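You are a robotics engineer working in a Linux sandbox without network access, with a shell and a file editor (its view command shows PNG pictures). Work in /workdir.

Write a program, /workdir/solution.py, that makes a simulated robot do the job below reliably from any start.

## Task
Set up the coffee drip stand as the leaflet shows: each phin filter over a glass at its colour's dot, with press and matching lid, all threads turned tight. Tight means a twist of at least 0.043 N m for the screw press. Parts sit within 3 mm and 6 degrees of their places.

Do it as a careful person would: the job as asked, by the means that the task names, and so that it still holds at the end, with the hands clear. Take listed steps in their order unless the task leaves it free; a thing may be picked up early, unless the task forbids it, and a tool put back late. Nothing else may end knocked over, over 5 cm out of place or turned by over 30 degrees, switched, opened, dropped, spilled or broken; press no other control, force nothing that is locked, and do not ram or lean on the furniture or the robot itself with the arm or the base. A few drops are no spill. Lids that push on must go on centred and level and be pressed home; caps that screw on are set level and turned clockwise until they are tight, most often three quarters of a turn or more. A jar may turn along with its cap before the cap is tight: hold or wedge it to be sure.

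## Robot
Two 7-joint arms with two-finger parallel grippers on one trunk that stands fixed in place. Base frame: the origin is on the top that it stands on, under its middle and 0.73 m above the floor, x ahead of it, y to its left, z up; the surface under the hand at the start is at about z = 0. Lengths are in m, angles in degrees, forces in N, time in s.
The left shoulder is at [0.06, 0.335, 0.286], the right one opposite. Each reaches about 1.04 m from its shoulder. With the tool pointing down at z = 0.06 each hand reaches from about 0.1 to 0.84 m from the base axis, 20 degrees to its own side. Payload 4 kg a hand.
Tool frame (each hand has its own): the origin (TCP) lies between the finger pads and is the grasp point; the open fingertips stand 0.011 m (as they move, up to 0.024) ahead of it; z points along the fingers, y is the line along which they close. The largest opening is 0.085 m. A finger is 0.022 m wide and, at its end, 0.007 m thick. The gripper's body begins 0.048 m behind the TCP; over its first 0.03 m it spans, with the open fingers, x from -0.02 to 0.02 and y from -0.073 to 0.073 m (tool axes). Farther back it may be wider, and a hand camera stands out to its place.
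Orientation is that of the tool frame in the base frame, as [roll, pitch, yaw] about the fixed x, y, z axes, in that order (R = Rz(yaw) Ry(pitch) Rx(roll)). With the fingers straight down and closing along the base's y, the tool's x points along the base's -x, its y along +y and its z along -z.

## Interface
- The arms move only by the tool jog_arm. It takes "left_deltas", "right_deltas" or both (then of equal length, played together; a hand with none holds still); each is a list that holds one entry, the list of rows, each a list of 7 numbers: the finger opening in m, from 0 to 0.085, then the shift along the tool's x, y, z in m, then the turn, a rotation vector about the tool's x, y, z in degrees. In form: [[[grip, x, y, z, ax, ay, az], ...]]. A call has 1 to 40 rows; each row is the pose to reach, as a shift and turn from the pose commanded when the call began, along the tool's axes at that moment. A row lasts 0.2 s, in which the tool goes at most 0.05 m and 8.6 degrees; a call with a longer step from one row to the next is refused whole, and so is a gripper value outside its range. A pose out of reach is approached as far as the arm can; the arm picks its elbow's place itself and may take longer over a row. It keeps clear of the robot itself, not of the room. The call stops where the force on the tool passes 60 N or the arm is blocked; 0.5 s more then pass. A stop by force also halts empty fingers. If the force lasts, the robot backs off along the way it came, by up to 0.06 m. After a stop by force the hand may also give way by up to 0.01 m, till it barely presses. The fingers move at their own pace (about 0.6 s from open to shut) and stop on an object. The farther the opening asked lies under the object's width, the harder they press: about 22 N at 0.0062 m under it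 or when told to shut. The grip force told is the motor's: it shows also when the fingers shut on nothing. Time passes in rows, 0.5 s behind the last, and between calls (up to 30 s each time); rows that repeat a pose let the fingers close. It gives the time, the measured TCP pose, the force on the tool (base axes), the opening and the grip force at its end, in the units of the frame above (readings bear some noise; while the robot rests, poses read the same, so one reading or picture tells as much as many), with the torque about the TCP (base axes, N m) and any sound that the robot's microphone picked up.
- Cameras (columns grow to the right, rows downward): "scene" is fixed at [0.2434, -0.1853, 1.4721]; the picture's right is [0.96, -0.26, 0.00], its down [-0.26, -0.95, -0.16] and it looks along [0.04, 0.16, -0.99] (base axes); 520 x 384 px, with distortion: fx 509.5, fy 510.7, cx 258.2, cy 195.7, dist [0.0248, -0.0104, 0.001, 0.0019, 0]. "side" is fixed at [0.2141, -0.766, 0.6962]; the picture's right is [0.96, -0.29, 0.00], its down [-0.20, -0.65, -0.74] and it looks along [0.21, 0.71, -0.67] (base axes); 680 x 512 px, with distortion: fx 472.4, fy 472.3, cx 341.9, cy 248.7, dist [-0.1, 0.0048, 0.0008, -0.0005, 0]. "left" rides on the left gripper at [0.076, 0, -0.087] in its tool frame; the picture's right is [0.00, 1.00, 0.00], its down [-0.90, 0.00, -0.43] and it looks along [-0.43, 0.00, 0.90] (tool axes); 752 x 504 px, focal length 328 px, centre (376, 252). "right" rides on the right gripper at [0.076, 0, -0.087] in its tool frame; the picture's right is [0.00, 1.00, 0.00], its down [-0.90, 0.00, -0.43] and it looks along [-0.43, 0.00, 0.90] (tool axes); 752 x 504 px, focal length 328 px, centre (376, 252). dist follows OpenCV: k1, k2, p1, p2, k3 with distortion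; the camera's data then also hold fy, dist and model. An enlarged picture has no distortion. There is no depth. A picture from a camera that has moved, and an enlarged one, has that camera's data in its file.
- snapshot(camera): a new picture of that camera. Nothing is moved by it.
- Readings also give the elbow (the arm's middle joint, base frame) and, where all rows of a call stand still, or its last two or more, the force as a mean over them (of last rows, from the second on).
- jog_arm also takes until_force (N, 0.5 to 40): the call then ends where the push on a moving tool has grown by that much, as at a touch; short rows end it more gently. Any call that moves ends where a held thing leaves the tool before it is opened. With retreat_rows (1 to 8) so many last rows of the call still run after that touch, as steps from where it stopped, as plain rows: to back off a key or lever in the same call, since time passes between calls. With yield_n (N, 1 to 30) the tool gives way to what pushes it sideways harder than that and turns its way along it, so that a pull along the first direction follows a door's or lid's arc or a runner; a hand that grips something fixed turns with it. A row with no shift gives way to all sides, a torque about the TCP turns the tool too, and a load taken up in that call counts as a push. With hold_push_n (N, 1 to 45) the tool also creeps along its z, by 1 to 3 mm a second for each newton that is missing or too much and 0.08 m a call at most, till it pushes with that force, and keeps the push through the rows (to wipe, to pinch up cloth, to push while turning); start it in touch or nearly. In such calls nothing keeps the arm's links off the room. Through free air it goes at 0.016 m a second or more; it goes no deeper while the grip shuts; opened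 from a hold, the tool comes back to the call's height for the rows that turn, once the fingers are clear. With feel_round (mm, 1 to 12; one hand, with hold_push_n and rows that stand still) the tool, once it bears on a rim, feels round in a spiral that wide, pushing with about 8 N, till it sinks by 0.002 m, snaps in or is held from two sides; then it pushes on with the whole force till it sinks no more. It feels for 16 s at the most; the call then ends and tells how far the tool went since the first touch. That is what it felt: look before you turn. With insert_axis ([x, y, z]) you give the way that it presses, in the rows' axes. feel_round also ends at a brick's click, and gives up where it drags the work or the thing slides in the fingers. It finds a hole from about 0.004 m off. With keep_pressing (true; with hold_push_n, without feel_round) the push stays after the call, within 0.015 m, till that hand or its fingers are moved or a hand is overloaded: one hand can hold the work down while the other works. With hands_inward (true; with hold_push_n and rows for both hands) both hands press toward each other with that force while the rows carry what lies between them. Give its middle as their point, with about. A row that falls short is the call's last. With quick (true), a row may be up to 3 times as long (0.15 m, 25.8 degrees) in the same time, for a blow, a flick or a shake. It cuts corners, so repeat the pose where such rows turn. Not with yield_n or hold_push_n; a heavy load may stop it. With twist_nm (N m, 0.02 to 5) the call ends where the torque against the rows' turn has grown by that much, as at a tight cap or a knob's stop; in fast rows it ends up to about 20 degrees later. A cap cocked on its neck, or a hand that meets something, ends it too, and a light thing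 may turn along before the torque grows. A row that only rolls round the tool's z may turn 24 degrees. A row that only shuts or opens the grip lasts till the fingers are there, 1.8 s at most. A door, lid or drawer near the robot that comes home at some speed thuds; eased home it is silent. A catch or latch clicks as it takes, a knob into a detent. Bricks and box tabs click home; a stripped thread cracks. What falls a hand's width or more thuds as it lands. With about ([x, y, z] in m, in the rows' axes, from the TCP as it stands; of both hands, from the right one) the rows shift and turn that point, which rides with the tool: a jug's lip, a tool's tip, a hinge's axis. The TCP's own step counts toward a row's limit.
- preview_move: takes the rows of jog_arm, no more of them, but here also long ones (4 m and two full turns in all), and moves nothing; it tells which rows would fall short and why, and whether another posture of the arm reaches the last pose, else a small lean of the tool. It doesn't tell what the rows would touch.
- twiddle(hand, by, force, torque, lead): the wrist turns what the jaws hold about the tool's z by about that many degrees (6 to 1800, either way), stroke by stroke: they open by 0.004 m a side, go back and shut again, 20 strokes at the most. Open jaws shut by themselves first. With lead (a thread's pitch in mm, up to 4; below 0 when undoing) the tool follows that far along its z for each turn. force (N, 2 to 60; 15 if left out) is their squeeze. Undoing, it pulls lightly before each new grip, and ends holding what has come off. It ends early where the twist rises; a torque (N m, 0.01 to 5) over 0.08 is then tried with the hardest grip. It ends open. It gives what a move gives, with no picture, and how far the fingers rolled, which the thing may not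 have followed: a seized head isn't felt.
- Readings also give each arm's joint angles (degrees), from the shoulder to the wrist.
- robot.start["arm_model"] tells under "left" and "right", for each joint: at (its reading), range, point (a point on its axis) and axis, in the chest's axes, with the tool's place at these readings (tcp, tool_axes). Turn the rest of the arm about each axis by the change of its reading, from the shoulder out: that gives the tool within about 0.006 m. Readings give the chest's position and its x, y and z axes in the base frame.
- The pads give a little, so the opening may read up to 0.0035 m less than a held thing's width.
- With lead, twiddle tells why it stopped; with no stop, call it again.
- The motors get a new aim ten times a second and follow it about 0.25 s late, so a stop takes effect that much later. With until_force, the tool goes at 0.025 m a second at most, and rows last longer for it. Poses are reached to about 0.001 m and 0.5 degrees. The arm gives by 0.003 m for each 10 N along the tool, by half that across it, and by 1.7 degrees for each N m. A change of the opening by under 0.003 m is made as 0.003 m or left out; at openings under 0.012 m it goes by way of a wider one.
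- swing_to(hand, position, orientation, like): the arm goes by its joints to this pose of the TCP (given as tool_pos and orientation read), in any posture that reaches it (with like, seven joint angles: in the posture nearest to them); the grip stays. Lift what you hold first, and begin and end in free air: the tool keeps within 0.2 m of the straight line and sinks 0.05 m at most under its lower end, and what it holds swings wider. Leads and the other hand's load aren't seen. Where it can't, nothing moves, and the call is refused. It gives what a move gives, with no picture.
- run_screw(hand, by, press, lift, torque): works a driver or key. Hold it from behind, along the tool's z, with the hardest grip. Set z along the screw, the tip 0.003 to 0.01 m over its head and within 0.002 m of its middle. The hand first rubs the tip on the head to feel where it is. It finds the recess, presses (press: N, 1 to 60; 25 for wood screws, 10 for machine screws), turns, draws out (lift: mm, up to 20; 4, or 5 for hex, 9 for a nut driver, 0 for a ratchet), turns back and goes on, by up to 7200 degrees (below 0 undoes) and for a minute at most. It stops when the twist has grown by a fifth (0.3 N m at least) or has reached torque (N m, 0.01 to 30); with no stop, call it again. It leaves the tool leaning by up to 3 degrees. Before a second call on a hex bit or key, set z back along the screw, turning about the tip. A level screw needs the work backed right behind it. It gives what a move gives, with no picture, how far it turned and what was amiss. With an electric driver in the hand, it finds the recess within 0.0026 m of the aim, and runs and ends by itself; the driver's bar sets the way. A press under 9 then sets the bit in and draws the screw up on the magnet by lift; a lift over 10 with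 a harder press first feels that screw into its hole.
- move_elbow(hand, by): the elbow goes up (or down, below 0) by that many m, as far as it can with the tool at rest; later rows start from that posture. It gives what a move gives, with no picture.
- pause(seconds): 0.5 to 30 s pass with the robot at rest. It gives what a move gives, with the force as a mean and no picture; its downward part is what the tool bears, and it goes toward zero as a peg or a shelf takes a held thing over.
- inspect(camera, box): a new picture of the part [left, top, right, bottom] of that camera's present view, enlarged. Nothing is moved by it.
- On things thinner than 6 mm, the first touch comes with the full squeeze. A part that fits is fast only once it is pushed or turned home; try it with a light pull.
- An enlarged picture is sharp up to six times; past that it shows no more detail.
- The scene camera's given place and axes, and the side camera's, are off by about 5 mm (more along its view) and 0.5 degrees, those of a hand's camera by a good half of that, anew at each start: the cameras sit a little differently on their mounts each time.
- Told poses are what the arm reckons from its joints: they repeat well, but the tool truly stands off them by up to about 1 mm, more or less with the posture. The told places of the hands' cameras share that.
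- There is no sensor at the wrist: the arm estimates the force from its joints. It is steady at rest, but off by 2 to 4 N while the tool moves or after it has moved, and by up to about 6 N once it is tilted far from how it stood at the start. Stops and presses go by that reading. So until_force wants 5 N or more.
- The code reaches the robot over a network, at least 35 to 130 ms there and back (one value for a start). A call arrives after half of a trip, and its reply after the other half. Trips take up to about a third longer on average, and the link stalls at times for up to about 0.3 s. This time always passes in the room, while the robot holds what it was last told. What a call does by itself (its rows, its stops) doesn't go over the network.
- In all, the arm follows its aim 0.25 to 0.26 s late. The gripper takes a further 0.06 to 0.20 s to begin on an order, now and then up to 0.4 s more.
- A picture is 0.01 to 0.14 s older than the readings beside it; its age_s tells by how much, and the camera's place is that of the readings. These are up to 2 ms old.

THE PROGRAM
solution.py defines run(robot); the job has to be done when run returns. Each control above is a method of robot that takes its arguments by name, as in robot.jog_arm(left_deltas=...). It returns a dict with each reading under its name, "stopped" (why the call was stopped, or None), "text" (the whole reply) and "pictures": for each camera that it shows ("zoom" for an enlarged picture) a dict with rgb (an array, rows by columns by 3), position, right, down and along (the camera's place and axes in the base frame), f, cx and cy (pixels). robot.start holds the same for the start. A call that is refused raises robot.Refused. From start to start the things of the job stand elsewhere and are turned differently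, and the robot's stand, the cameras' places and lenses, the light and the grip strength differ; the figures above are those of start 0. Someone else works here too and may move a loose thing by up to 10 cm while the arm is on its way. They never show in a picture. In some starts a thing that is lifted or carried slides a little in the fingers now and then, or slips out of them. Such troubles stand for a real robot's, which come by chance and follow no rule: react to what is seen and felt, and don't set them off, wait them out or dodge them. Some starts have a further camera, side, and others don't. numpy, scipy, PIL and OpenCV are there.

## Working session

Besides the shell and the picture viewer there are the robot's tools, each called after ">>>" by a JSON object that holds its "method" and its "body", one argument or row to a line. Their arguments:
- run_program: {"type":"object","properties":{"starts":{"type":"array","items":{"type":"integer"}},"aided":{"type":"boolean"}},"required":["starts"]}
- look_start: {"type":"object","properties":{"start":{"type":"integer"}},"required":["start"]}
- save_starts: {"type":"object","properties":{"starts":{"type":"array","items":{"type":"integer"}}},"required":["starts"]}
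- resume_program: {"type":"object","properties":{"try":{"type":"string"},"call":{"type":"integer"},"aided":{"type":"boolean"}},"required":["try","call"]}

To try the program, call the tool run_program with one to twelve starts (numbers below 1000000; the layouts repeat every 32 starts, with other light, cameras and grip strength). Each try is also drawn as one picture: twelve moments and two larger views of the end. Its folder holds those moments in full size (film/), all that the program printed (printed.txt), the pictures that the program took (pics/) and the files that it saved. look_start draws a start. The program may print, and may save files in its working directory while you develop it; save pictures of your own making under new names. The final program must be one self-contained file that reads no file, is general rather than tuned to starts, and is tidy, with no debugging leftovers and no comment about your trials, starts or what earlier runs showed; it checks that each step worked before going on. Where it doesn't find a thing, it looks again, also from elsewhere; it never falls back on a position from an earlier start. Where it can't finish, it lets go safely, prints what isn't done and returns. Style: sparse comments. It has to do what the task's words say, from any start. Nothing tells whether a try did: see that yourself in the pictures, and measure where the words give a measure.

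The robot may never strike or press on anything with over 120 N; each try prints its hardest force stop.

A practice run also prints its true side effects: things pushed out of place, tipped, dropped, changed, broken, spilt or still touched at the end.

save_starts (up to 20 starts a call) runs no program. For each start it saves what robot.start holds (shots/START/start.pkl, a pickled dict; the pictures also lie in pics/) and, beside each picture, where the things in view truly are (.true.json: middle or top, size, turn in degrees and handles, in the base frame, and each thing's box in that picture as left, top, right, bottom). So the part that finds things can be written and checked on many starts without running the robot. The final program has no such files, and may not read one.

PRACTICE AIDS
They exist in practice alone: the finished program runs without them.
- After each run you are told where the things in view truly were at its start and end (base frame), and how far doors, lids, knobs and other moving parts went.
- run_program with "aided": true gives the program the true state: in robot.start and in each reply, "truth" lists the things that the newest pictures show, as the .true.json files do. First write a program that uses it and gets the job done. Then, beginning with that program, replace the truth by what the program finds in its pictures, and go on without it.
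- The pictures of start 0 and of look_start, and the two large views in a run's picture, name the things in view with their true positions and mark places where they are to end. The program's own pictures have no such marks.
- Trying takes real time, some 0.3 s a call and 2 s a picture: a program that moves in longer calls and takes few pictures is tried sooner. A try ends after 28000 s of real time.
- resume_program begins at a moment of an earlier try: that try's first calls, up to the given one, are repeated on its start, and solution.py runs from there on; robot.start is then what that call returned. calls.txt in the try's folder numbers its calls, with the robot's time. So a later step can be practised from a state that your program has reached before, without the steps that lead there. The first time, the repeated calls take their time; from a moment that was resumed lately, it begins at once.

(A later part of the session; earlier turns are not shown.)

```bash
cd /workdir; ls; ls src dev; wc -l src/*; cat src/a_geometry.py
```

```text
dev
pics
runs
shots
solution.py
src
start0
v
dev:
M0.pkl
base0.py
build.py
lib.py
meas.py
mont.py
t1.py
t2.py
t3.py
t4.py
t5.py
t6.py
t7.py
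t8.py
t9.py
vis0.py

src:
a_geometry.py
b_vision.py
c_hand.py
d_job.py
y_res.py
z_exp1.py
z_exp2.py
z_exp3.py
z_exp4.py
  244 src/a_geometry.py
  197 src/b_vision.py
  119 src/c_hand.py
  145 src/d_job.py
   19 src/y_res.py
   32 src/z_exp1.py
   27 src/z_exp2.py
   25 src/z_exp3.py
   22 src/z_exp4.py
  830 total
"""Sets up the phin coffee drip stand in the leaflet's order: glasses, shelf, phins, presses, lids.

Things are found by fitting models of their edges to the pictures of the hand cameras.
"""
from functools import cached_property

import cv2
import numpy as np
from scipy import ndimage
from scipy.spatial.transform import Rotation

MM = 0.001
DEG = np.pi / 180
UP = np.array([0.0, 0.0, 1.0])


class Trouble(Exception):
    """A step didn't work."""


def unit(v):
    return v / np.maximum(np.linalg.norm(v, axis=-1, keepdims=True), 1e-12)


def turn(vector):
    return Rotation.from_rotvec(vector).as_matrix()


def rotvec(matrix):
    return Rotation.from_matrix(matrix).as_rotvec()


def spin(angle):
    return turn(angle * UP)


def wrap(angle):
    return (angle + np.pi) % (2 * np.pi) - np.pi


def swing(a, b):
    """The shortest turn that takes direction a to b, as a rotation vector."""
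    axis = np.cross(a, b)
    return unit(axis) * np.arctan2(np.linalg.norm(axis), a @ b)


class Pose:
    def __init__(self, p=(0, 0, 0), R=np.eye(3)):
        self.p, self.R = np.array(p, float), np.array(R, float)

    def __matmul__(self, other):
        return Pose(self.to_world(other.p), self.R @ other.R)

    def inv(self):
        return Pose(-self.p @ self.R, self.R.T)

    def to_world(self, points):
        return np.asarray(points) @ self.R.T + self.p

    def to_local(self, points):
        return (np.asarray(points) - self.p) @ self.R

    def raised(self, height):
        return Pose(self.p + height * UP, self.R)

    @property
    def axis(self):
        return self.R[:, 2]

    @property
    def tilt(self):
        return np.arccos(np.clip(self.R[2, 2], -1, 1))


# Edges are rows of a point and its tangent.

def ring(radius, z, x=0.0, y=0.0):
    n = int(np.clip(radius / MM * 2.5, 12, 64))
    a = (np.arange(n) + 0.5) * 2 * np.pi / n
    return np.c_[x + radius * np.cos(a), y + radius * np.sin(a), np.full(n, z), -np.sin(a), np.cos(a), np.zeros(n)]


def line(a, b):
    a, b = np.array(a, float), np.array(b, float)
    n = max(2, int(np.linalg.norm(b - a) / (3 * MM)))
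    return np.c_[a + np.outer((np.arange(n) + 0.5) / n, b - a), np.tile(unit(b - a), (n, 1))]


class Lathe:
    """A solid of revolution, by its (radius, height) profile in mm.

    rings: the corners of the profile that show as circles; walls: its pieces that show as outlines.
    """

    def __init__(self, profile, rings, walls, x=0.0, clear=False):
        self.profile, self.at = np.array(profile) * MM, np.array([x, 0, 0])
        self.rings = np.vstack([ring(*self.profile[i]) for i in rings])
        self.walls, self.clear = walls, clear

    def edges(self, eye):
        eye, found = eye - self.at, [self.rings]
        for i in self.walls:
            (r0, z0), (r1, z1) = self.profile[i:i + 2]
            c = (r0 + (r1 - r0) * (eye[2] - z0) / (z1 - z0)) / max(np.hypot(*eye[:2]), 1e-6)
            if abs(c) < 0.9:
                for a in np.arctan2(eye[1], eye[0]) + np.arccos(c) * np.array([1, -1]):
                    found.append(line((r0 * np.cos(a), r0 * np.sin(a), z0), (r1 * np.cos(a), r1 * np.sin(a), z1)))
        return np.vstack(found) + np.r_[self.at, 0, 0, 0]

    def hides(self, points, eye):
        p, d = (points - self.at)[:, None], unit(eye - points)[:, None]
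        (r0, z0), (r1, z1) = self.profile[:-1].T, self.profile[1:].T
        dz = np.where(z1 == z0, 0.01 * MM, z1 - z0)
        k = (r1 - r0) / dz
        r, dr = r0 + k * (p[..., 2] - z0), k * d[..., 2]
        a = d[..., 0] ** 2 + d[..., 1] ** 2 - dr ** 2 + 1e-12
        b = p[..., 0] * d[..., 0] + p[..., 1] * d[..., 1] - r * dr
        disc = b * b - a * (p[..., 0] ** 2 + p[..., 1] ** 2 - r * r)
        t = (np.array([1, -1])[:, None, None] * np.sqrt(np.abs(disc)) - b) / a
        s = (p[..., 2] + t * d[..., 2] - z0) / dz
        return ((disc > 0) & (t > 0.4 * MM) & (s >= 0) & (s <= 1)).any(axis=(0, 2))

    def gap(self, points):
        p = (points - self.at)[..., None, :]
        (r0, z0), (r1, z1) = self.profile[:-1].T, self.profile[1:].T
        out = np.hypot(p[..., 0], p[..., 1]) - np.maximum(r0, r1)
        over = np.abs(p[..., 2] - (z0 + z1) / 2) - np.abs(z1 - z0) / 2
        return np.hypot(np.maximum(out, 0), np.maximum(over, 0)).min(axis=-1)


class Block:
    """A box between two corners in mm, with round holes (x, radius) through it and flat marks on top."""

    clear = False

    def __init__(self, low, high, holes=(), marks=()):
        self.low, self.high = np.minimum(low, high) * MM, np.maximum(low, high) * MM
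        self.holes, self.marks = np.array(holes) * MM, np.array(marks) * MM

    @cached_property
    def outline(self):
        (x0, y0, z0), (x1, y1, z1) = self.low, self.high
        corners = [(x0, y0), (x1, y0), (x1, y1), (x0, y1)]
        found = [line((*corners[i - 1], z), (*corners[i], z)) for i in range(4) for z in (z0, z1)]
        found += [ring(r, z, x) for x, r in self.holes for z in (z0, z1)]
        return np.vstack(found + [ring(r, z1, x, y) for x, y, r in self.marks])

    def edges(self, eye):
        return self.outline

    def hides(self, points, eye):
        d = unit(eye - points) + 1e-12
        t = np.stack([(self.low - points) / d, (self.high - points) / d])
        enter, leave = np.maximum(t.min(axis=0).max(axis=1), 0), t.max(axis=0).min(axis=1)
        hidden = leave > enter + 0.2 * MM
        for x, r in self.holes:
            ends = points + np.stack([enter, leave])[..., None] * d
            hidden &= np.hypot(ends[..., 0] - x, ends[..., 1]).max(axis=0) > r + 0.01 * MM
        return hidden

    def gap(self, points):
        return np.linalg.norm(points - np.clip(points, self.low, self.high), axis=-1)

    def skin(self):
        """Points all over the box's faces."""
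        grid = [np.linspace(a, b, int((b - a) / 0.012) + 2) for a, b in zip(self.low, self.high)]
        points = np.stack(np.meshgrid(*grid), axis=-1).reshape(-1, 3)
        return points[(np.isclose(points, self.low) | np.isclose(points, self.high)).any(axis=1)]


class Shape:
    """size: half length and height; grip: the width gripped and the height that the fingertips go down to."""

    def __init__(self, name, solids, size=(0, 0), grip=(0, 0), paint=None):
        self.name, self.solids, self.paint = name, solids, paint
        self.radius, self.height = np.array(size) * MM
        self.width, self.tips = np.array(grip) * MM
        self.round = isinstance(solids[0], Lathe)


class Thing:
    def __init__(self, shape, pose, colour=None):
        self.shape, self.pose, self.colour = shape, pose, colour

    def __str__(self):
        return f'{self.colour or ""} {self.shape.name}'.strip()

    @property
    def middle(self):
        return self.pose.to_world(UP * self.shape.height / 2)

    def hides(self, points, eye, own=False):
        points, eye = self.pose.to_local(points), self.pose.to_local(eye)
        return np.any([s.hides(points, eye) for s in self.shape.solids], axis=0)

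    def gap(self, points):
        points = self.pose.to_local(points)
        return np.min([s.gap(points) for s in self.shape.solids], axis=0)

    def edges(self, eye, others=()):
        """Points and tangents of the edges that can be seen from eye."""
        edges = np.vstack([s.edges(self.pose.to_local(eye)) for s in self.shape.solids])
        points, tangents = self.pose.to_world(edges[:, :3]), edges[:, 3:] @ self.pose.R.T
        for thing in (self, *others):
            seen = ~thing.hides(points, eye)
            points, tangents = points[seen], tangents[seen]
        return points, tangents


PITCH, DOT_Y, BASE_TOP, POST_X = 80 * MM, -41 * MM, 18 * MM, 126 * MM
STAND = Shape('stand', [
    Block((-140, -52, 0), (140, 52, 18), marks=[(x, y, r) for x in (-80, 0, 80) for y, r in ((0, 26.8), (-41, 7.9))]),
    *(Lathe([(7.5, 18), (7.5, 98), (3.9, 98), (3.9, 113), (2, 118), (0, 118)], [1, 4], [0, 2], x)
      for x in (-POST_X, POST_X))], (150, 118))
SHELF = Shape('shelf', [Block((-140, -28, 0), (140, 28, 12), [(-126, 4.7), (-80, 20.9), (0, 20.9), (80, 20.9), (126, 4.7)])],
              (143, 12), (56, 0.5))
GLASS = Shape('glass', [Lathe([(0, 1), (25.3, 1), (28.9, 71.5), (25.9, 71.5)], [1, 2, 3], [1], clear=True)],
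              (29, 72), (57, 41))
PHIN = Shape('phin', [Lathe([(0, 0), (19.5, 0), (19.5, 8), (37, 8), (37, 10.3), (27.1, 13.7), (27.1, 59), (27.5, 60.4),
                             (26.7, 62), (24.6, 62), (24.5, 14.3), (0, 14.3)], [3, 4, 5, 7, 8, 9, 10], [5])],
             (37, 62), (55, 30), paint=(26, 60))
PRESS = Shape('press', [Lathe([(0, 0), (22.7, 0), (22.7, 3), (5.5, 3), (5.5, 39.4), (9.1, 39.4), (9.1, 51), (8, 52), (0, 52)],
                              [1, 2, 3, 5, 6, 7], [3, 5])], (23, 52), (18, 41))
LID = Shape('lid', [Lathe([(0, 0), (31, 0), (31, 7.8), (17.5, 23.7), (7, 23.7), (7, 35), (5.5, 37), (0, 37)],
                          [1, 2, 3, 5], [2, 4])], (31, 37), (14, 26), paint=(21, 20))


def fingertip(opening):
    """How far the fingertips stand ahead of the TCP: they swing on links."""
    return 0.024 - 0.057 + np.sqrt(0.057 ** 2 - max(opening / 2 - 0.005, 0) ** 2)


def gripper(opening):
    half, tip = opening / 2 / MM, fingertip(opening) / MM
    blocks = [Block((-20, -60 - half / 3, -90), (20, 60 + half / 3, -48))]
    for side in (-1, 1):
        blocks += [Block((-11.5, side * half, tip - 38), (11.5, side * (half + 7), tip)),
                   Block((-10, side * (half + 7), tip - 38), (10, side * (half + 12.5), tip - 5)),
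                   Block((-15, side * half, -48), (15, side * (half + 33), tip - 39))]
    return Shape('gripper', blocks)


CAMERA = Pose((0.076, 0, -0.087), np.array([(0, 1, 0), (-0.9026, 0, -0.4305), (-0.4305, 0, 0.9026)]).T)
WRIST = np.vstack([Block((-54, -38, -170), (40, 38, -84)).skin(), Block((40, -16, -170), (99, 16, -82)).skin()])
```

```bash
cd /workdir; cat src/b_vision.py
```

```text
HUES = {'red': 355, 'gold': 42, 'blue': 218}
BINS = 12


class View:
    def __init__(self, picture, mount, fingers):
        u, _, vt = np.linalg.svd(np.array([picture['right'], picture['down'], picture['along']]).T)
        self.told = Pose(picture['position'], u @ vt)
        self.pose, self.fingers = self.told @ mount, fingers
        self.f, self.centre = picture['f'], np.array([picture['cx'], picture['cy']]) - 0.5
        self.rgb = cv2.GaussianBlur(picture['rgb'].astype(np.float32), (0, 0), 0.8)
        self.size = np.array(self.rgb.shape[1::-1])

    def project(self, points):
        d = self.pose.to_local(points)
        return self.centre + self.f * d[..., :2] / np.maximum(d[..., 2:], MM)

    def on_level(self, uv, z):
        rays = np.c_[(uv - self.centre) / self.f, np.ones(len(uv))] @ self.pose.R.T
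        return self.pose.p + rays * (z - self.pose.p[2]) / np.minimum(rays[:, 2:], -1e-3)

    def inside(self, uv):
        return ((uv > 3) & (uv < self.size - 4)).all(axis=-1)

    def shows(self, points):
        return self.inside(self.project(points)) & ~self.fingers.hides(points, self.pose.p)

    def scale(self, point):
        """Pixels per metre at a point."""
        return self.f / max(self.pose.to_local(point)[2], 0.05)

    def sample(self, uv):
        uv = uv.astype(np.float32)
        return cv2.remap(self.rgb, uv[..., 0], uv[..., 1], cv2.INTER_LINEAR, borderMode=cv2.BORDER_REPLICATE)

    def normals(self, points, tangents):
        uv = self.project(points)
        return uv, unit(self.project(points + 0.1 * MM * tangents) - uv)[..., ::-1] * [1, -1]

    def crossings(self, uv, normals, reach):
        """Offsets and strengths of the picture's edges along each normal."""
        steps = np.arange(-reach - 2, reach + 3)
        path, side = uv[:, None] + steps[:, None] * normals[:, None], normals[:, None, ::-1] * [1, -1]
        before, on, after = (self.sample(path + k * side) for k in (-1.5, 0, 1.5))
        colour = (before + on + after) / 3
        slope = np.linalg.norm(colour[:, 2:] - colour[:, :-2], axis=2) / 2
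        askew = np.linalg.norm(after - before, axis=2)[:, 2:-2] / 3
        a, b, c = slope[:, :-2], slope[:, 1:-1], slope[:, 2:]
        peak = (b > a) & (b >= c)
        offsets = steps[2:-2] + peak * (a - c) / np.minimum(2 * (a - 2 * b + c), -1e-6)
        return offsets, peak * b ** 2 / (b ** 2 + 16 + (3 * askew) ** 2)

    @cached_property
    def edge_maps(self):
        """For each direction, how much more edge there is near each pixel than in the other directions."""
        gx, gy = (cv2.Sobel(self.rgb, -1, *order) / 8 for order in ((1, 0), (0, 1)))
        c, s = (cv2.GaussianBlur(m.sum(axis=2), (0, 0), 0.7) for m in (gx * gx - gy * gy, 2 * gx * gy))
        power, angle = np.hypot(c, s), np.arctan2(s, c)
        maps = [power / (power + 16) * np.exp(4 * (np.cos(angle - 2 * np.pi * k / BINS) - 1)) for k in range(BINS)]
        maps = np.array([cv2.GaussianBlur(cv2.dilate(m.astype(np.float32), np.ones((3, 3))), (0, 0), 0.8) for m in maps])
        maps -= maps.mean(axis=0)
        maps[:, [0, -1]] = maps[:, :, [0, -1]] = 0
        return maps

    def match(self, points, tangents, shifts):
        """A rough score for each shift of a set of edges."""
        normals = self.normals(points + shifts.mean(axis=0), tangents)[1]
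        bins = np.round(np.arctan2(normals[:, 1], normals[:, 0]) / np.pi * BINS).astype(int) % BINS
        uv = np.clip(np.round(self.project(points + shifts[:, None])), 0, self.size - 1).astype(int)
        return self.edge_maps[bins, uv[..., 1], uv[..., 0]].sum(axis=1) / max(len(points), 1)

    def colour(self, points):
        """The name of the paint that most of the points show, or None."""
        points = points[self.shows(points)]
        if len(points) < 4:
            return None
        hue, saturation, _ = cv2.cvtColor(self.sample(self.project(points)[None]) / 255, cv2.COLOR_RGB2HSV)[0].T
        votes = {name: np.mean((np.abs((hue - h + 180) % 360 - 180) < 22) & (saturation > 0.2)) for name, h in HUES.items()}
        best = max(votes, key=votes.get)
        return best if votes[best] > 0.5 else None


def freedom(across, up, tilt, yaw=0.0):
    """How far a pose may be off, along and about the thing's own axes, from mm and degrees."""
    return np.r_[np.broadcast_to(across, 2) * MM, up * MM, np.broadcast_to(tilt, 2) * DEG, yaw * DEG] + 1e-7


def fit(views, thing, free, reach, others=(), mount=None):
    """Moves thing.pose to where its edges meet those in the views, up to reach away.

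    Returns the share of its edges that are then met. A camera mount, if given, is fitted as well.
    """
    prior = np.r_[free, freedom(6, 6, 0.8, 0.8) if mount else np.full(6, 1e-9)]
    pivot, total = Pose(UP * thing.shape.tips), np.zeros(12)
    scale = max(view.scale(thing.middle) for view in views)
    first, sharp = max(reach * scale, 4), max(0.8, 0.2 * MM * scale)
    for span in np.ceil(np.geomspace(first, 4 * sharp, 4)).astype(int):
        frame, rows, wanted = thing.pose @ pivot, [], 0
        for view in views:
            points, tangents = thing.edges(view.pose.p, [view.fingers, *others])
            uv, normals = view.normals(points, tangents)
            ok = view.inside(uv)
            wanted += 0.25 * len(thing.edges(view.pose.p)[0])
            if ok.any():
                d, q, normals = view.pose.to_local(points[ok]), frame.to_local(points[ok]), normals[ok]
                g = view.f / d[:, 2:] * np.c_[normals, -(normals * d[:, :2]).sum(axis=1) / d[:, 2]]
                h = g @ view.pose.R.T @ frame.R
                rows.append((np.c_[h, np.cross(q, h), -g, -np.cross(d, g)], *view.crossings(uv[ok], normals, span)))
        if not rows:
            return 0.0
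        jacobian, offsets, strengths = map(np.vstack, zip(*rows))
        step = np.zeros(12)
        for blur in np.geomspace(span / 2, max(sharp, span / 8), 8):
            pull = strengths * np.exp(-0.5 * ((offsets - (jacobian @ step)[:, None]) / blur) ** 2)
            mass = pull.sum(axis=1) + 1e-9
            weighted = jacobian.T * mass / (mass + 0.15) / (2 * blur) ** 2
            step = np.linalg.solve(weighted @ jacobian + np.diag(prior ** -2),
                                   weighted @ ((pull * offsets).sum(axis=1) / mass) - total / prior ** 2)
        total += step
        thing.pose = frame @ Pose(step[:3], turn(step[3:6])) @ pivot.inv()
        if mount:
            mount.p, mount.R = mount.to_world(step[6:9]), mount.R @ turn(step[9:])
            for view in views:
                view.pose = view.told @ mount
    met = np.abs(offsets - (jacobian @ step)[:, None]) < 1.5 * sharp
    return np.minimum(2 * (strengths * met).max(axis=1), 1).sum() / max(len(met), wanted)


def scan(view, edges_at, z, count):
    """The places on level z at which a set of edges matches best. edges_at(place) gives them, seen from there."""
    step, n = 2 / view.scale(view.on_level(view.centre[None], z)[0]), 30
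    xs, ys = np.arange(0.0, 0.7, step * n), np.arange(-0.65, 0.65, step * n)
    cells = (np.arange(n) - (n - 1) / 2) * step
    shifts = np.stack(np.meshgrid(cells, cells, 0, indexing='ij'), axis=-1).reshape(-1, 3)
    scores, places = np.zeros((len(xs), n, len(ys), n)), np.zeros((len(xs), n, len(ys), n, 3))
    for i, j in np.ndindex(len(xs), len(ys)):
        place = np.array([xs[i], ys[j], z])
        places[i, :, j] = (place + shifts).reshape(n, n, 3)
        seen = view.shows(place + shifts)
        if seen.any():
            scores[i, :, j] = (seen * view.match(*edges_at(place), shifts)).reshape(n, n)
    scores = scores.reshape(len(xs) * n, -1)
    peaks = np.flatnonzero((scores == ndimage.maximum_filter(scores, 7)) & (scores > 0.08))
    return places.reshape(-1, 3)[peaks[np.argsort(-scores.ravel()[peaks])][:count]]


def rows_of_rings(view, shape, radius, z, y):
    """Poses of a board, from pairs of its three rings."""
    def circle(place):
        edges = ring(radius, 0)
        return edges[:, :3] + place, edges[:, 3:]

    places, poses = scan(view, circle, z, 24), []
    for i, j in np.ndindex(len(places), len(places)):
        along = places[j] - places[i]
        for first, steps in ((-1, 1), (0, 1), (-1, 2)):
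            if abs(np.linalg.norm(along) - steps * PITCH) < 4 * MM * steps:
                pair = Pose((places[i] + places[j]) / 2, spin(np.arctan2(along[1], along[0])))
                poses.append(pair @ Pose((-(first + steps / 2) * PITCH, -y, -shape.solids[0].high[2])))
    return sorted(poses, key=lambda p: -view.match(*Thing(shape, p).edges(view.pose.p), np.zeros((1, 3)))[0])[:8]


def read_colour(view, thing):
    edges = ring(*np.array(thing.shape.paint) * MM)
    return view.colour(thing.pose.to_world(edges[:, :3]))


def candidates(view, shape):
    if shape is STAND:
        return rows_of_rings(view, shape, 8 * MM, BASE_TOP, DOT_Y)
    if shape is SHELF:
        return rows_of_rings(view, shape, 21 * MM, 23 * MM, 0)
    return [Pose(p) for p in scan(view, lambda p: Thing(shape, Pose(p)).edges(view.pose.p), 4 * MM, 10)]


def detect(views, shape, others=()):
    """Things of a shape that stand upright in the views, with the share of their edges met, the best first."""
    free = {STAND: freedom(4, 5, 0.7, 3), SHELF: freedom(6, 8, (8, 4), 3)}.get(shape, freedom(3, 4, 3))
    found = []
    for view in views:
        for pose in candidates(view, shape):
            thing = Thing(shape, pose)
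            if any(other.gap(thing.middle) == 0 for other in [*others, *(t for q, t in found if q > 0.7)]):
                continue
            fit([view], thing, free * [1, 1, 0.1, 1, 1, 1], 4 * MM if shape.round else 8 * MM, others)
            quality = fit(views, thing, free, 6 * MM, others)
            if shape.paint:
                thing.colour = read_colour(view, thing)
            if thing.colour or not shape.paint:
                found.append((quality, thing))
    kept = []
    for quality, thing in sorted(found, key=lambda f: -f[0]):
        if all(np.linalg.norm(thing.middle - other.middle) > 1.2 * shape.radius for _, other in kept):
            kept.append((quality, thing))
    return kept
```

```bash
cd /workdir; cat src/c_hand.py; cat src/d_job.py
```

```text
FLIP = np.diag([-1.0, 1, -1])
TOOL_LENGTH, SHORTEST, LONGEST = 0.31, 0.258, 0.715


class Dropped(Trouble):
    """The thing has left the fingers."""


def pointing_down(yaw, lean=0.0):
    """A tool orientation. The camera looks toward yaw, and the wrist leans away from it."""
    return spin(yaw) @ turn([0, lean, 0]) @ FLIP


class Hand:
    def __init__(self, robot, name):
        self.robot, self.name, self.side = robot, name, 1 if name == 'left' else -1
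        self.shoulder = np.add(robot.start['chest position'], robot.start['arm_model'][name]['point'][1])
        self.mount = Pose()
        self.load = self.held = None
        self.note(robot.start)
        self.grip = min(self.opening, 0.085)

    def note(self, reply):
        key = self.name + '_'
        self.pose = Pose(reply[key + 'tool_pos'],
                         Rotation.from_euler('xyz', reply[key + 'orientation'], degrees=True).as_matrix())
        self.opening, self.joints = reply[key + 'gripper_width'], np.array(reply[key + 'joint angles']) * DEG
        self.force, self.torque = np.array(reply[key + 'force']), np.array(reply[key + 'torque'])
        if self.load:
            self.load.pose = self.pose @ self.held
        return reply

    def wrist(self, pose):
        return pose.p - TOOL_LENGTH * pose.axis - self.shoulder

    def bearing(self, pose):
        x, y, _ = self.wrist(pose)
        return np.arctan2(y, x)

    def roll(self, pose):
        """About how far the last joint is from the middle of its range."""
        level = turn(swing(pose.axis, -UP)) @ pose.R
        return wrap(np.arctan2(level[1, 0], level[0, 0]) - self.bearing(pose))

    def reaches(self, pose):
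        return SHORTEST < np.linalg.norm(self.wrist(pose)) < LONGEST and abs(self.roll(pose)) < 140 * DEG

    def rows(self, poses):
        steps = [self.pose.inv() @ pose for pose in poses]
        return {self.name + '_deltas': [[np.r_[self.grip, s.p, rotvec(s.R) / DEG].tolist() for s in steps]]}

    def jog(self, poses, **options):
        """Goes through the poses and returns why it stopped, if it did."""
        for i in range(0, len(poses), 40):
            stopped = self.note(self.robot.jog_arm(**self.rows(poses[i:i + 40]), **options))['stopped']
            if self.load and self.opening < self.load.shape.width - 7 * MM:
                raise Dropped(f'the {self.load} slipped out of the fingers')
            if stopped:
                return stopped
        return None

    def route(self, *goals, step=0.045):
        """Poses through the goals, turning the way round that the last joint allows."""
        last_joint = -self.side * self.joints[6]
        a, roll, poses = self.pose, last_joint + wrap(self.roll(self.pose) - last_joint), []
        for b in goals:
            lean_a, lean_b = swing(-UP, a.axis), swing(-UP, b.axis)
            yaw_a, yaw_b = roll + self.bearing(a) + np.pi, self.roll(b) + self.bearing(b) + np.pi
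            turning = abs(yaw_b - yaw_a) + np.linalg.norm(lean_b - lean_a)
            n = int(max(np.linalg.norm(b.p - a.p) / step, turning / (8.3 * DEG))) + 1
            poses += [Pose(a.p + t * (b.p - a.p), turn(lean_a + t * (lean_b - lean_a)) @ pointing_down(yaw_a + t * (yaw_b - yaw_a)))
                      for t in np.arange(1, n + 1) / n]
            a, roll = b, self.roll(b)
        return poses

    def move(self, *goals, step=0.045):
        for _ in range(2):
            stopped = self.jog(self.route(*goals, step=step))
            if stopped:
                raise Trouble(f'the {self.name} arm stopped: {stopped}')
            goals, off = goals[-1:], goals[-1].inv() @ self.pose
            if np.linalg.norm(off.p) < 3 * MM and np.linalg.norm(rotvec(off.R)) < 1.5 * DEG:
                return
        raise Trouble(f'the {self.name} arm fell short')

    def trim(self, goal):
        """Takes out what is left of a move's error."""
        for _ in range(3):
            off = goal.inv() @ self.pose
            if np.linalg.norm(off.p[:2]) < 0.25 * MM and np.linalg.norm(rotvec(off.R)) < 0.25 * DEG:
                return
            self.jog(self.route(goal, step=0.02))

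    def feel(self, goal, step, force=7):
        """Goes toward the goal; true if it touched something on the way."""
        return bool(self.jog(self.route(goal, step=step), until_force=force))

    def set_grip(self, opening):
        self.grip = float(np.clip(opening, 0, 0.085))
        self.jog([self.pose])

    def look(self, *things):
        """A picture, enlarged to show the things if some are given."""
        picture = None
        if things:
            camera = self.pose @ CAMERA @ self.mount
            d = camera.to_local(np.vstack([thing.edges(camera.p)[0] for thing in things]))
            whole = self.robot.start['pictures'][self.name]
            size = np.array(whole['rgb'].shape[1::-1])
            uv = np.clip((whole['cx'], whole['cy']) + whole['f'] * d[:, :2] / np.maximum(d[:, 2:], 0.02), 0, size)
            part = size * max(((np.ptp(uv, axis=0) + 50) / size).max(), 0.3)
            if part[0] < 0.9 * size[0]:
                corner = np.clip((uv.min(axis=0) + uv.max(axis=0) - part) / 2, 0, size - part)
                box = np.r_[corner, corner + part].astype(int).tolist()
                picture = self.robot.inspect(camera=self.name, box=box)['pictures']['zoom']
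        picture = picture or self.robot.snapshot(camera=self.name)['pictures'][self.name]
        return View(picture, self.mount, Thing(gripper(self.opening), self.pose))


FIXTURES = [Thing(Shape('robot', [Lathe([(0, 0), (r, 0), (r, top), (0, top)], [1], [])]), Pose((x, y, 0)))
            for x, y, r, top in ((0.02, 0, 55, 900), (0.06, 0.335, 55, 350), (0.06, -0.335, 55, 350))]
FLOOR, HOVER = 6.5 * MM, 30 * MM
SEATS = {GLASS: (13.3, 5), SHELF: (98, 20), PHIN: (4, 8), PRESS: (30, 32), LID: (56, 12)}


class Job:
    def __init__(self, robot):
        self.robot = robot
        self.hands = self.right, self.left = Hand(robot, 'right'), Hand(robot, 'left')
        self.things, self.stand = [], None

    def others(self, *things):
        return [t for t in self.things if t not in things]

    def travel(self, hand, goal):
        """Up, across and down, clear of everything."""
        hang = 0.03 if hand.load is None else hand.pose.p[2] - hand.load.pose.p[2]
        top = max([0.12] + [t.pose.p[2] + t.shape.height for t in self.others(hand.load)])
        level = max(top + 0.02 + hang, 0.19)
        ends = [p.raised(level - p.p[2]) for p in (hand.pose, goal) ]
        way = [e for e, p in zip(ends, (hand.pose, goal)) if p.p[2] < level - 2 * MM]
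        hand.move(*way, goal)

    def park(self, hand):
        place = np.array([0.3, hand.side * 0.55, 0.3])
        if np.linalg.norm(hand.pose.p - place) > 0.02:
            self.travel(hand, Pose(place, pointing_down(hand.bearing(Pose(place, FLIP)) + np.pi)))

    def use(self, hand):
        self.park(self.left if hand is self.right else self.right)
        return hand

    def overview(self, hand, x, y, roll=0.0, height=0.27):
        """A picture from straight above a place."""
        yaw = hand.bearing(Pose((x, y, 0), FLIP)) + np.pi + roll
        R = pointing_down(yaw, 8 * DEG)
        self.travel(hand, Pose(np.array([x, y, height]) - R @ CAMERA.p * [1, 1, 0], R))
        return hand.look()

    def calibrate(self, hand):
        """Finds how the camera sits on the hand, from pictures of the stand."""
        x, y, _ = self.stand.pose.p
        bearing = hand.bearing(Pose((x, y, 0), FLIP))
        views = []
        for shift, z, roll in ((0.07, 0.28, 90), (-0.07, 0.28, 90), (0, 0.17, 90), (0, 0.17, -90), (0, 0.3, -90)):
            self.travel(hand, Pose((max(x, 0.26) + shift, y, z), pointing_down(bearing + np.pi + roll * DEG)))
            views.append(hand.look())
        return views

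    def room(self, pose, opening, *ignored):
        """How far the hand at a pose stays from everything else."""
        points = pose.to_world(np.vstack([WRIST] + [block.skin() for block in gripper(opening).solids]))
        if points[:, 2].min() < FLOOR:
            return -1
        near = [t for t in self.others(*ignored) + FIXTURES if np.linalg.norm((t.middle - pose.p)[:2]) < t.shape.radius + 0.25]
        return min([t.gap(points).min() for t in near] + [0.015])

    def best_turn(self, hand, pose, grasp, thing, opening):
        """The cost of the best way to turn a grasp about a thing at a pose, and the thing's frame for it."""
        best = np.inf, None
        for angle in np.arange(0, 360, 15 if thing.shape.round else 180) * DEG:
            frame = pose @ Pose(R=spin(angle))
            tool = frame @ grasp
            if tool.axis[2] < -0.5 and hand.reaches(tool) and hand.reaches(tool.raised(0.06)):
                room = self.room(tool, opening, thing)
                cost = (hand.roll(tool) / 2) ** 2 + 4 * (1 - room / 0.015) ** 2
                if room > 2 * MM and cost < best[0]:
                    best = cost, frame
        return best

    def plan(self, thing, goal):
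        shape, options = thing.shape, []
        for lean in np.array((0, -8, -15, -22, -30) if shape is not PRESS else (0,)) * DEG:
            R = pointing_down(0, lean)
            tips = UP * (shape.tips + (0.011 * abs(np.sin(lean)) if shape in (LID, SHELF) else 0))
            depth = min((shape.height - shape.tips) / 2, 0.015)
            grasp = Pose(tips + UP * depth - R[:, 2] * (fingertip(shape.width) - depth), R)
            for hand in self.hands:
                pick, frame = self.best_turn(hand, thing.pose, grasp, thing, min(shape.width + 0.024, 0.085))
                if frame:
                    place, target = self.best_turn(hand, goal, grasp, thing, shape.width + 0.01)
                    if target:
                        far = 5 * (hand.side * thing.pose.p[1] < -0.05)
                        options.append((pick + place + far + 6 * abs(lean), hand, grasp, frame, target))
        if not options:
            raise Trouble(f'no grasp takes the {thing} to its place')
        return min(options, key=lambda option: option[0])[1:]

    def pick(self, hand, thing, grasp):
        shape = thing.shape
        hand.grip = min(shape.width + 0.024, 0.085)
        above = shape.height - shape.tips + 0.015
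        self.travel(hand, (thing.pose @ grasp).raised(above + HOVER))
        free = freedom(3, 2, 1) if shape.round else freedom(4, 3, (3, 2), 2)
        quality = fit([hand.look(thing)], thing, free, 5 * MM, self.others(thing))
        print('pick', thing, hand.name, quality, thing.pose.p, thing.pose.tilt / DEG, hand.joints / DEG)
        goal = thing.pose @ grasp
        hand.move(goal.raised(above))
        hand.trim(goal.raised(above))
        touched = hand.feel(goal, 5 * MM)
        print('  down', touched, (hand.pose.p - goal.p) / MM, hand.force)
        hand.set_grip(0)
        print('  shut', hand.opening, hand.force)
        hand.load, hand.held = thing, hand.pose.inv() @ thing.pose

    def place(self, hand, thing, support, x, target):
        shape = thing.shape
        z, entry = np.array(SEATS[shape]) * MM
        turned = support.pose.R.T @ target.R

        def tool():
            return support.pose @ Pose((x, 0, z), turned) @ hand.held.inv()

        self.travel(hand, tool().raised(entry + 0.015))
        view = hand.look(thing, support)
        before = hand.held
        q1 = fit([view], thing, freedom((2, 0.7), 2, (0.7, 3), 0 if shape.round else 0.7), 4 * MM, self.others(thing))
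        hand.held = hand.pose.inv() @ thing.pose
        old = support.pose
        q2 = fit([view], support, freedom(2, 0.5, 0, 0 if support.shape.round else 1), 4 * MM, self.others(support))
        print('place', thing, round(q1, 2), round(q2, 2), 'held', hand.held.p / MM, 'change', (hand.held.p - before.p) / MM, rotvec(hand.held.R @ before.R.T) / DEG, 'support', (support.pose.p - old.p) / MM, hand.joints / DEG)
        goal = tool()
        hand.move(goal.raised(entry + 3 * MM))
        hand.trim(goal.raised(entry + 3 * MM))
        print('  above', (hand.pose.p - goal.p) / MM, hand.force)
        if shape is PRESS:
            return goal
        touched = hand.feel(goal.raised(-8 * MM), 1.5 * MM, 6)
        print('  down', touched, (hand.pose.p - goal.p) / MM, hand.force)
        hand.load = None
        hand.set_grip(shape.width + 0.012)
        hand.move(hand.pose.raised(shape.height - shape.tips + 0.03))
        view = hand.look(thing)
        q1 = fit([view], thing, freedom(2, 2, 1, 0 if shape.round else 1), 4 * MM, self.others(thing))
        q2 = fit([view], support, freedom(2, 0.5, 0, 0 if support.shape.round else 1), 4 * MM, self.others(support))
        print('  after', round(q1, 2), round(q2, 2), support.pose.to_local(thing.pose.p) / MM, thing.pose.tilt / DEG)

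    def bring(self, thing, support, x):
        goal = support.pose @ Pose((x, 0, SEATS[thing.shape][0] * MM))
        hand, grasp, thing.pose, target = self.plan(thing, goal)
        self.pick(self.use(hand), thing, grasp)
        return hand, self.place(hand, thing, support, x, target)
```

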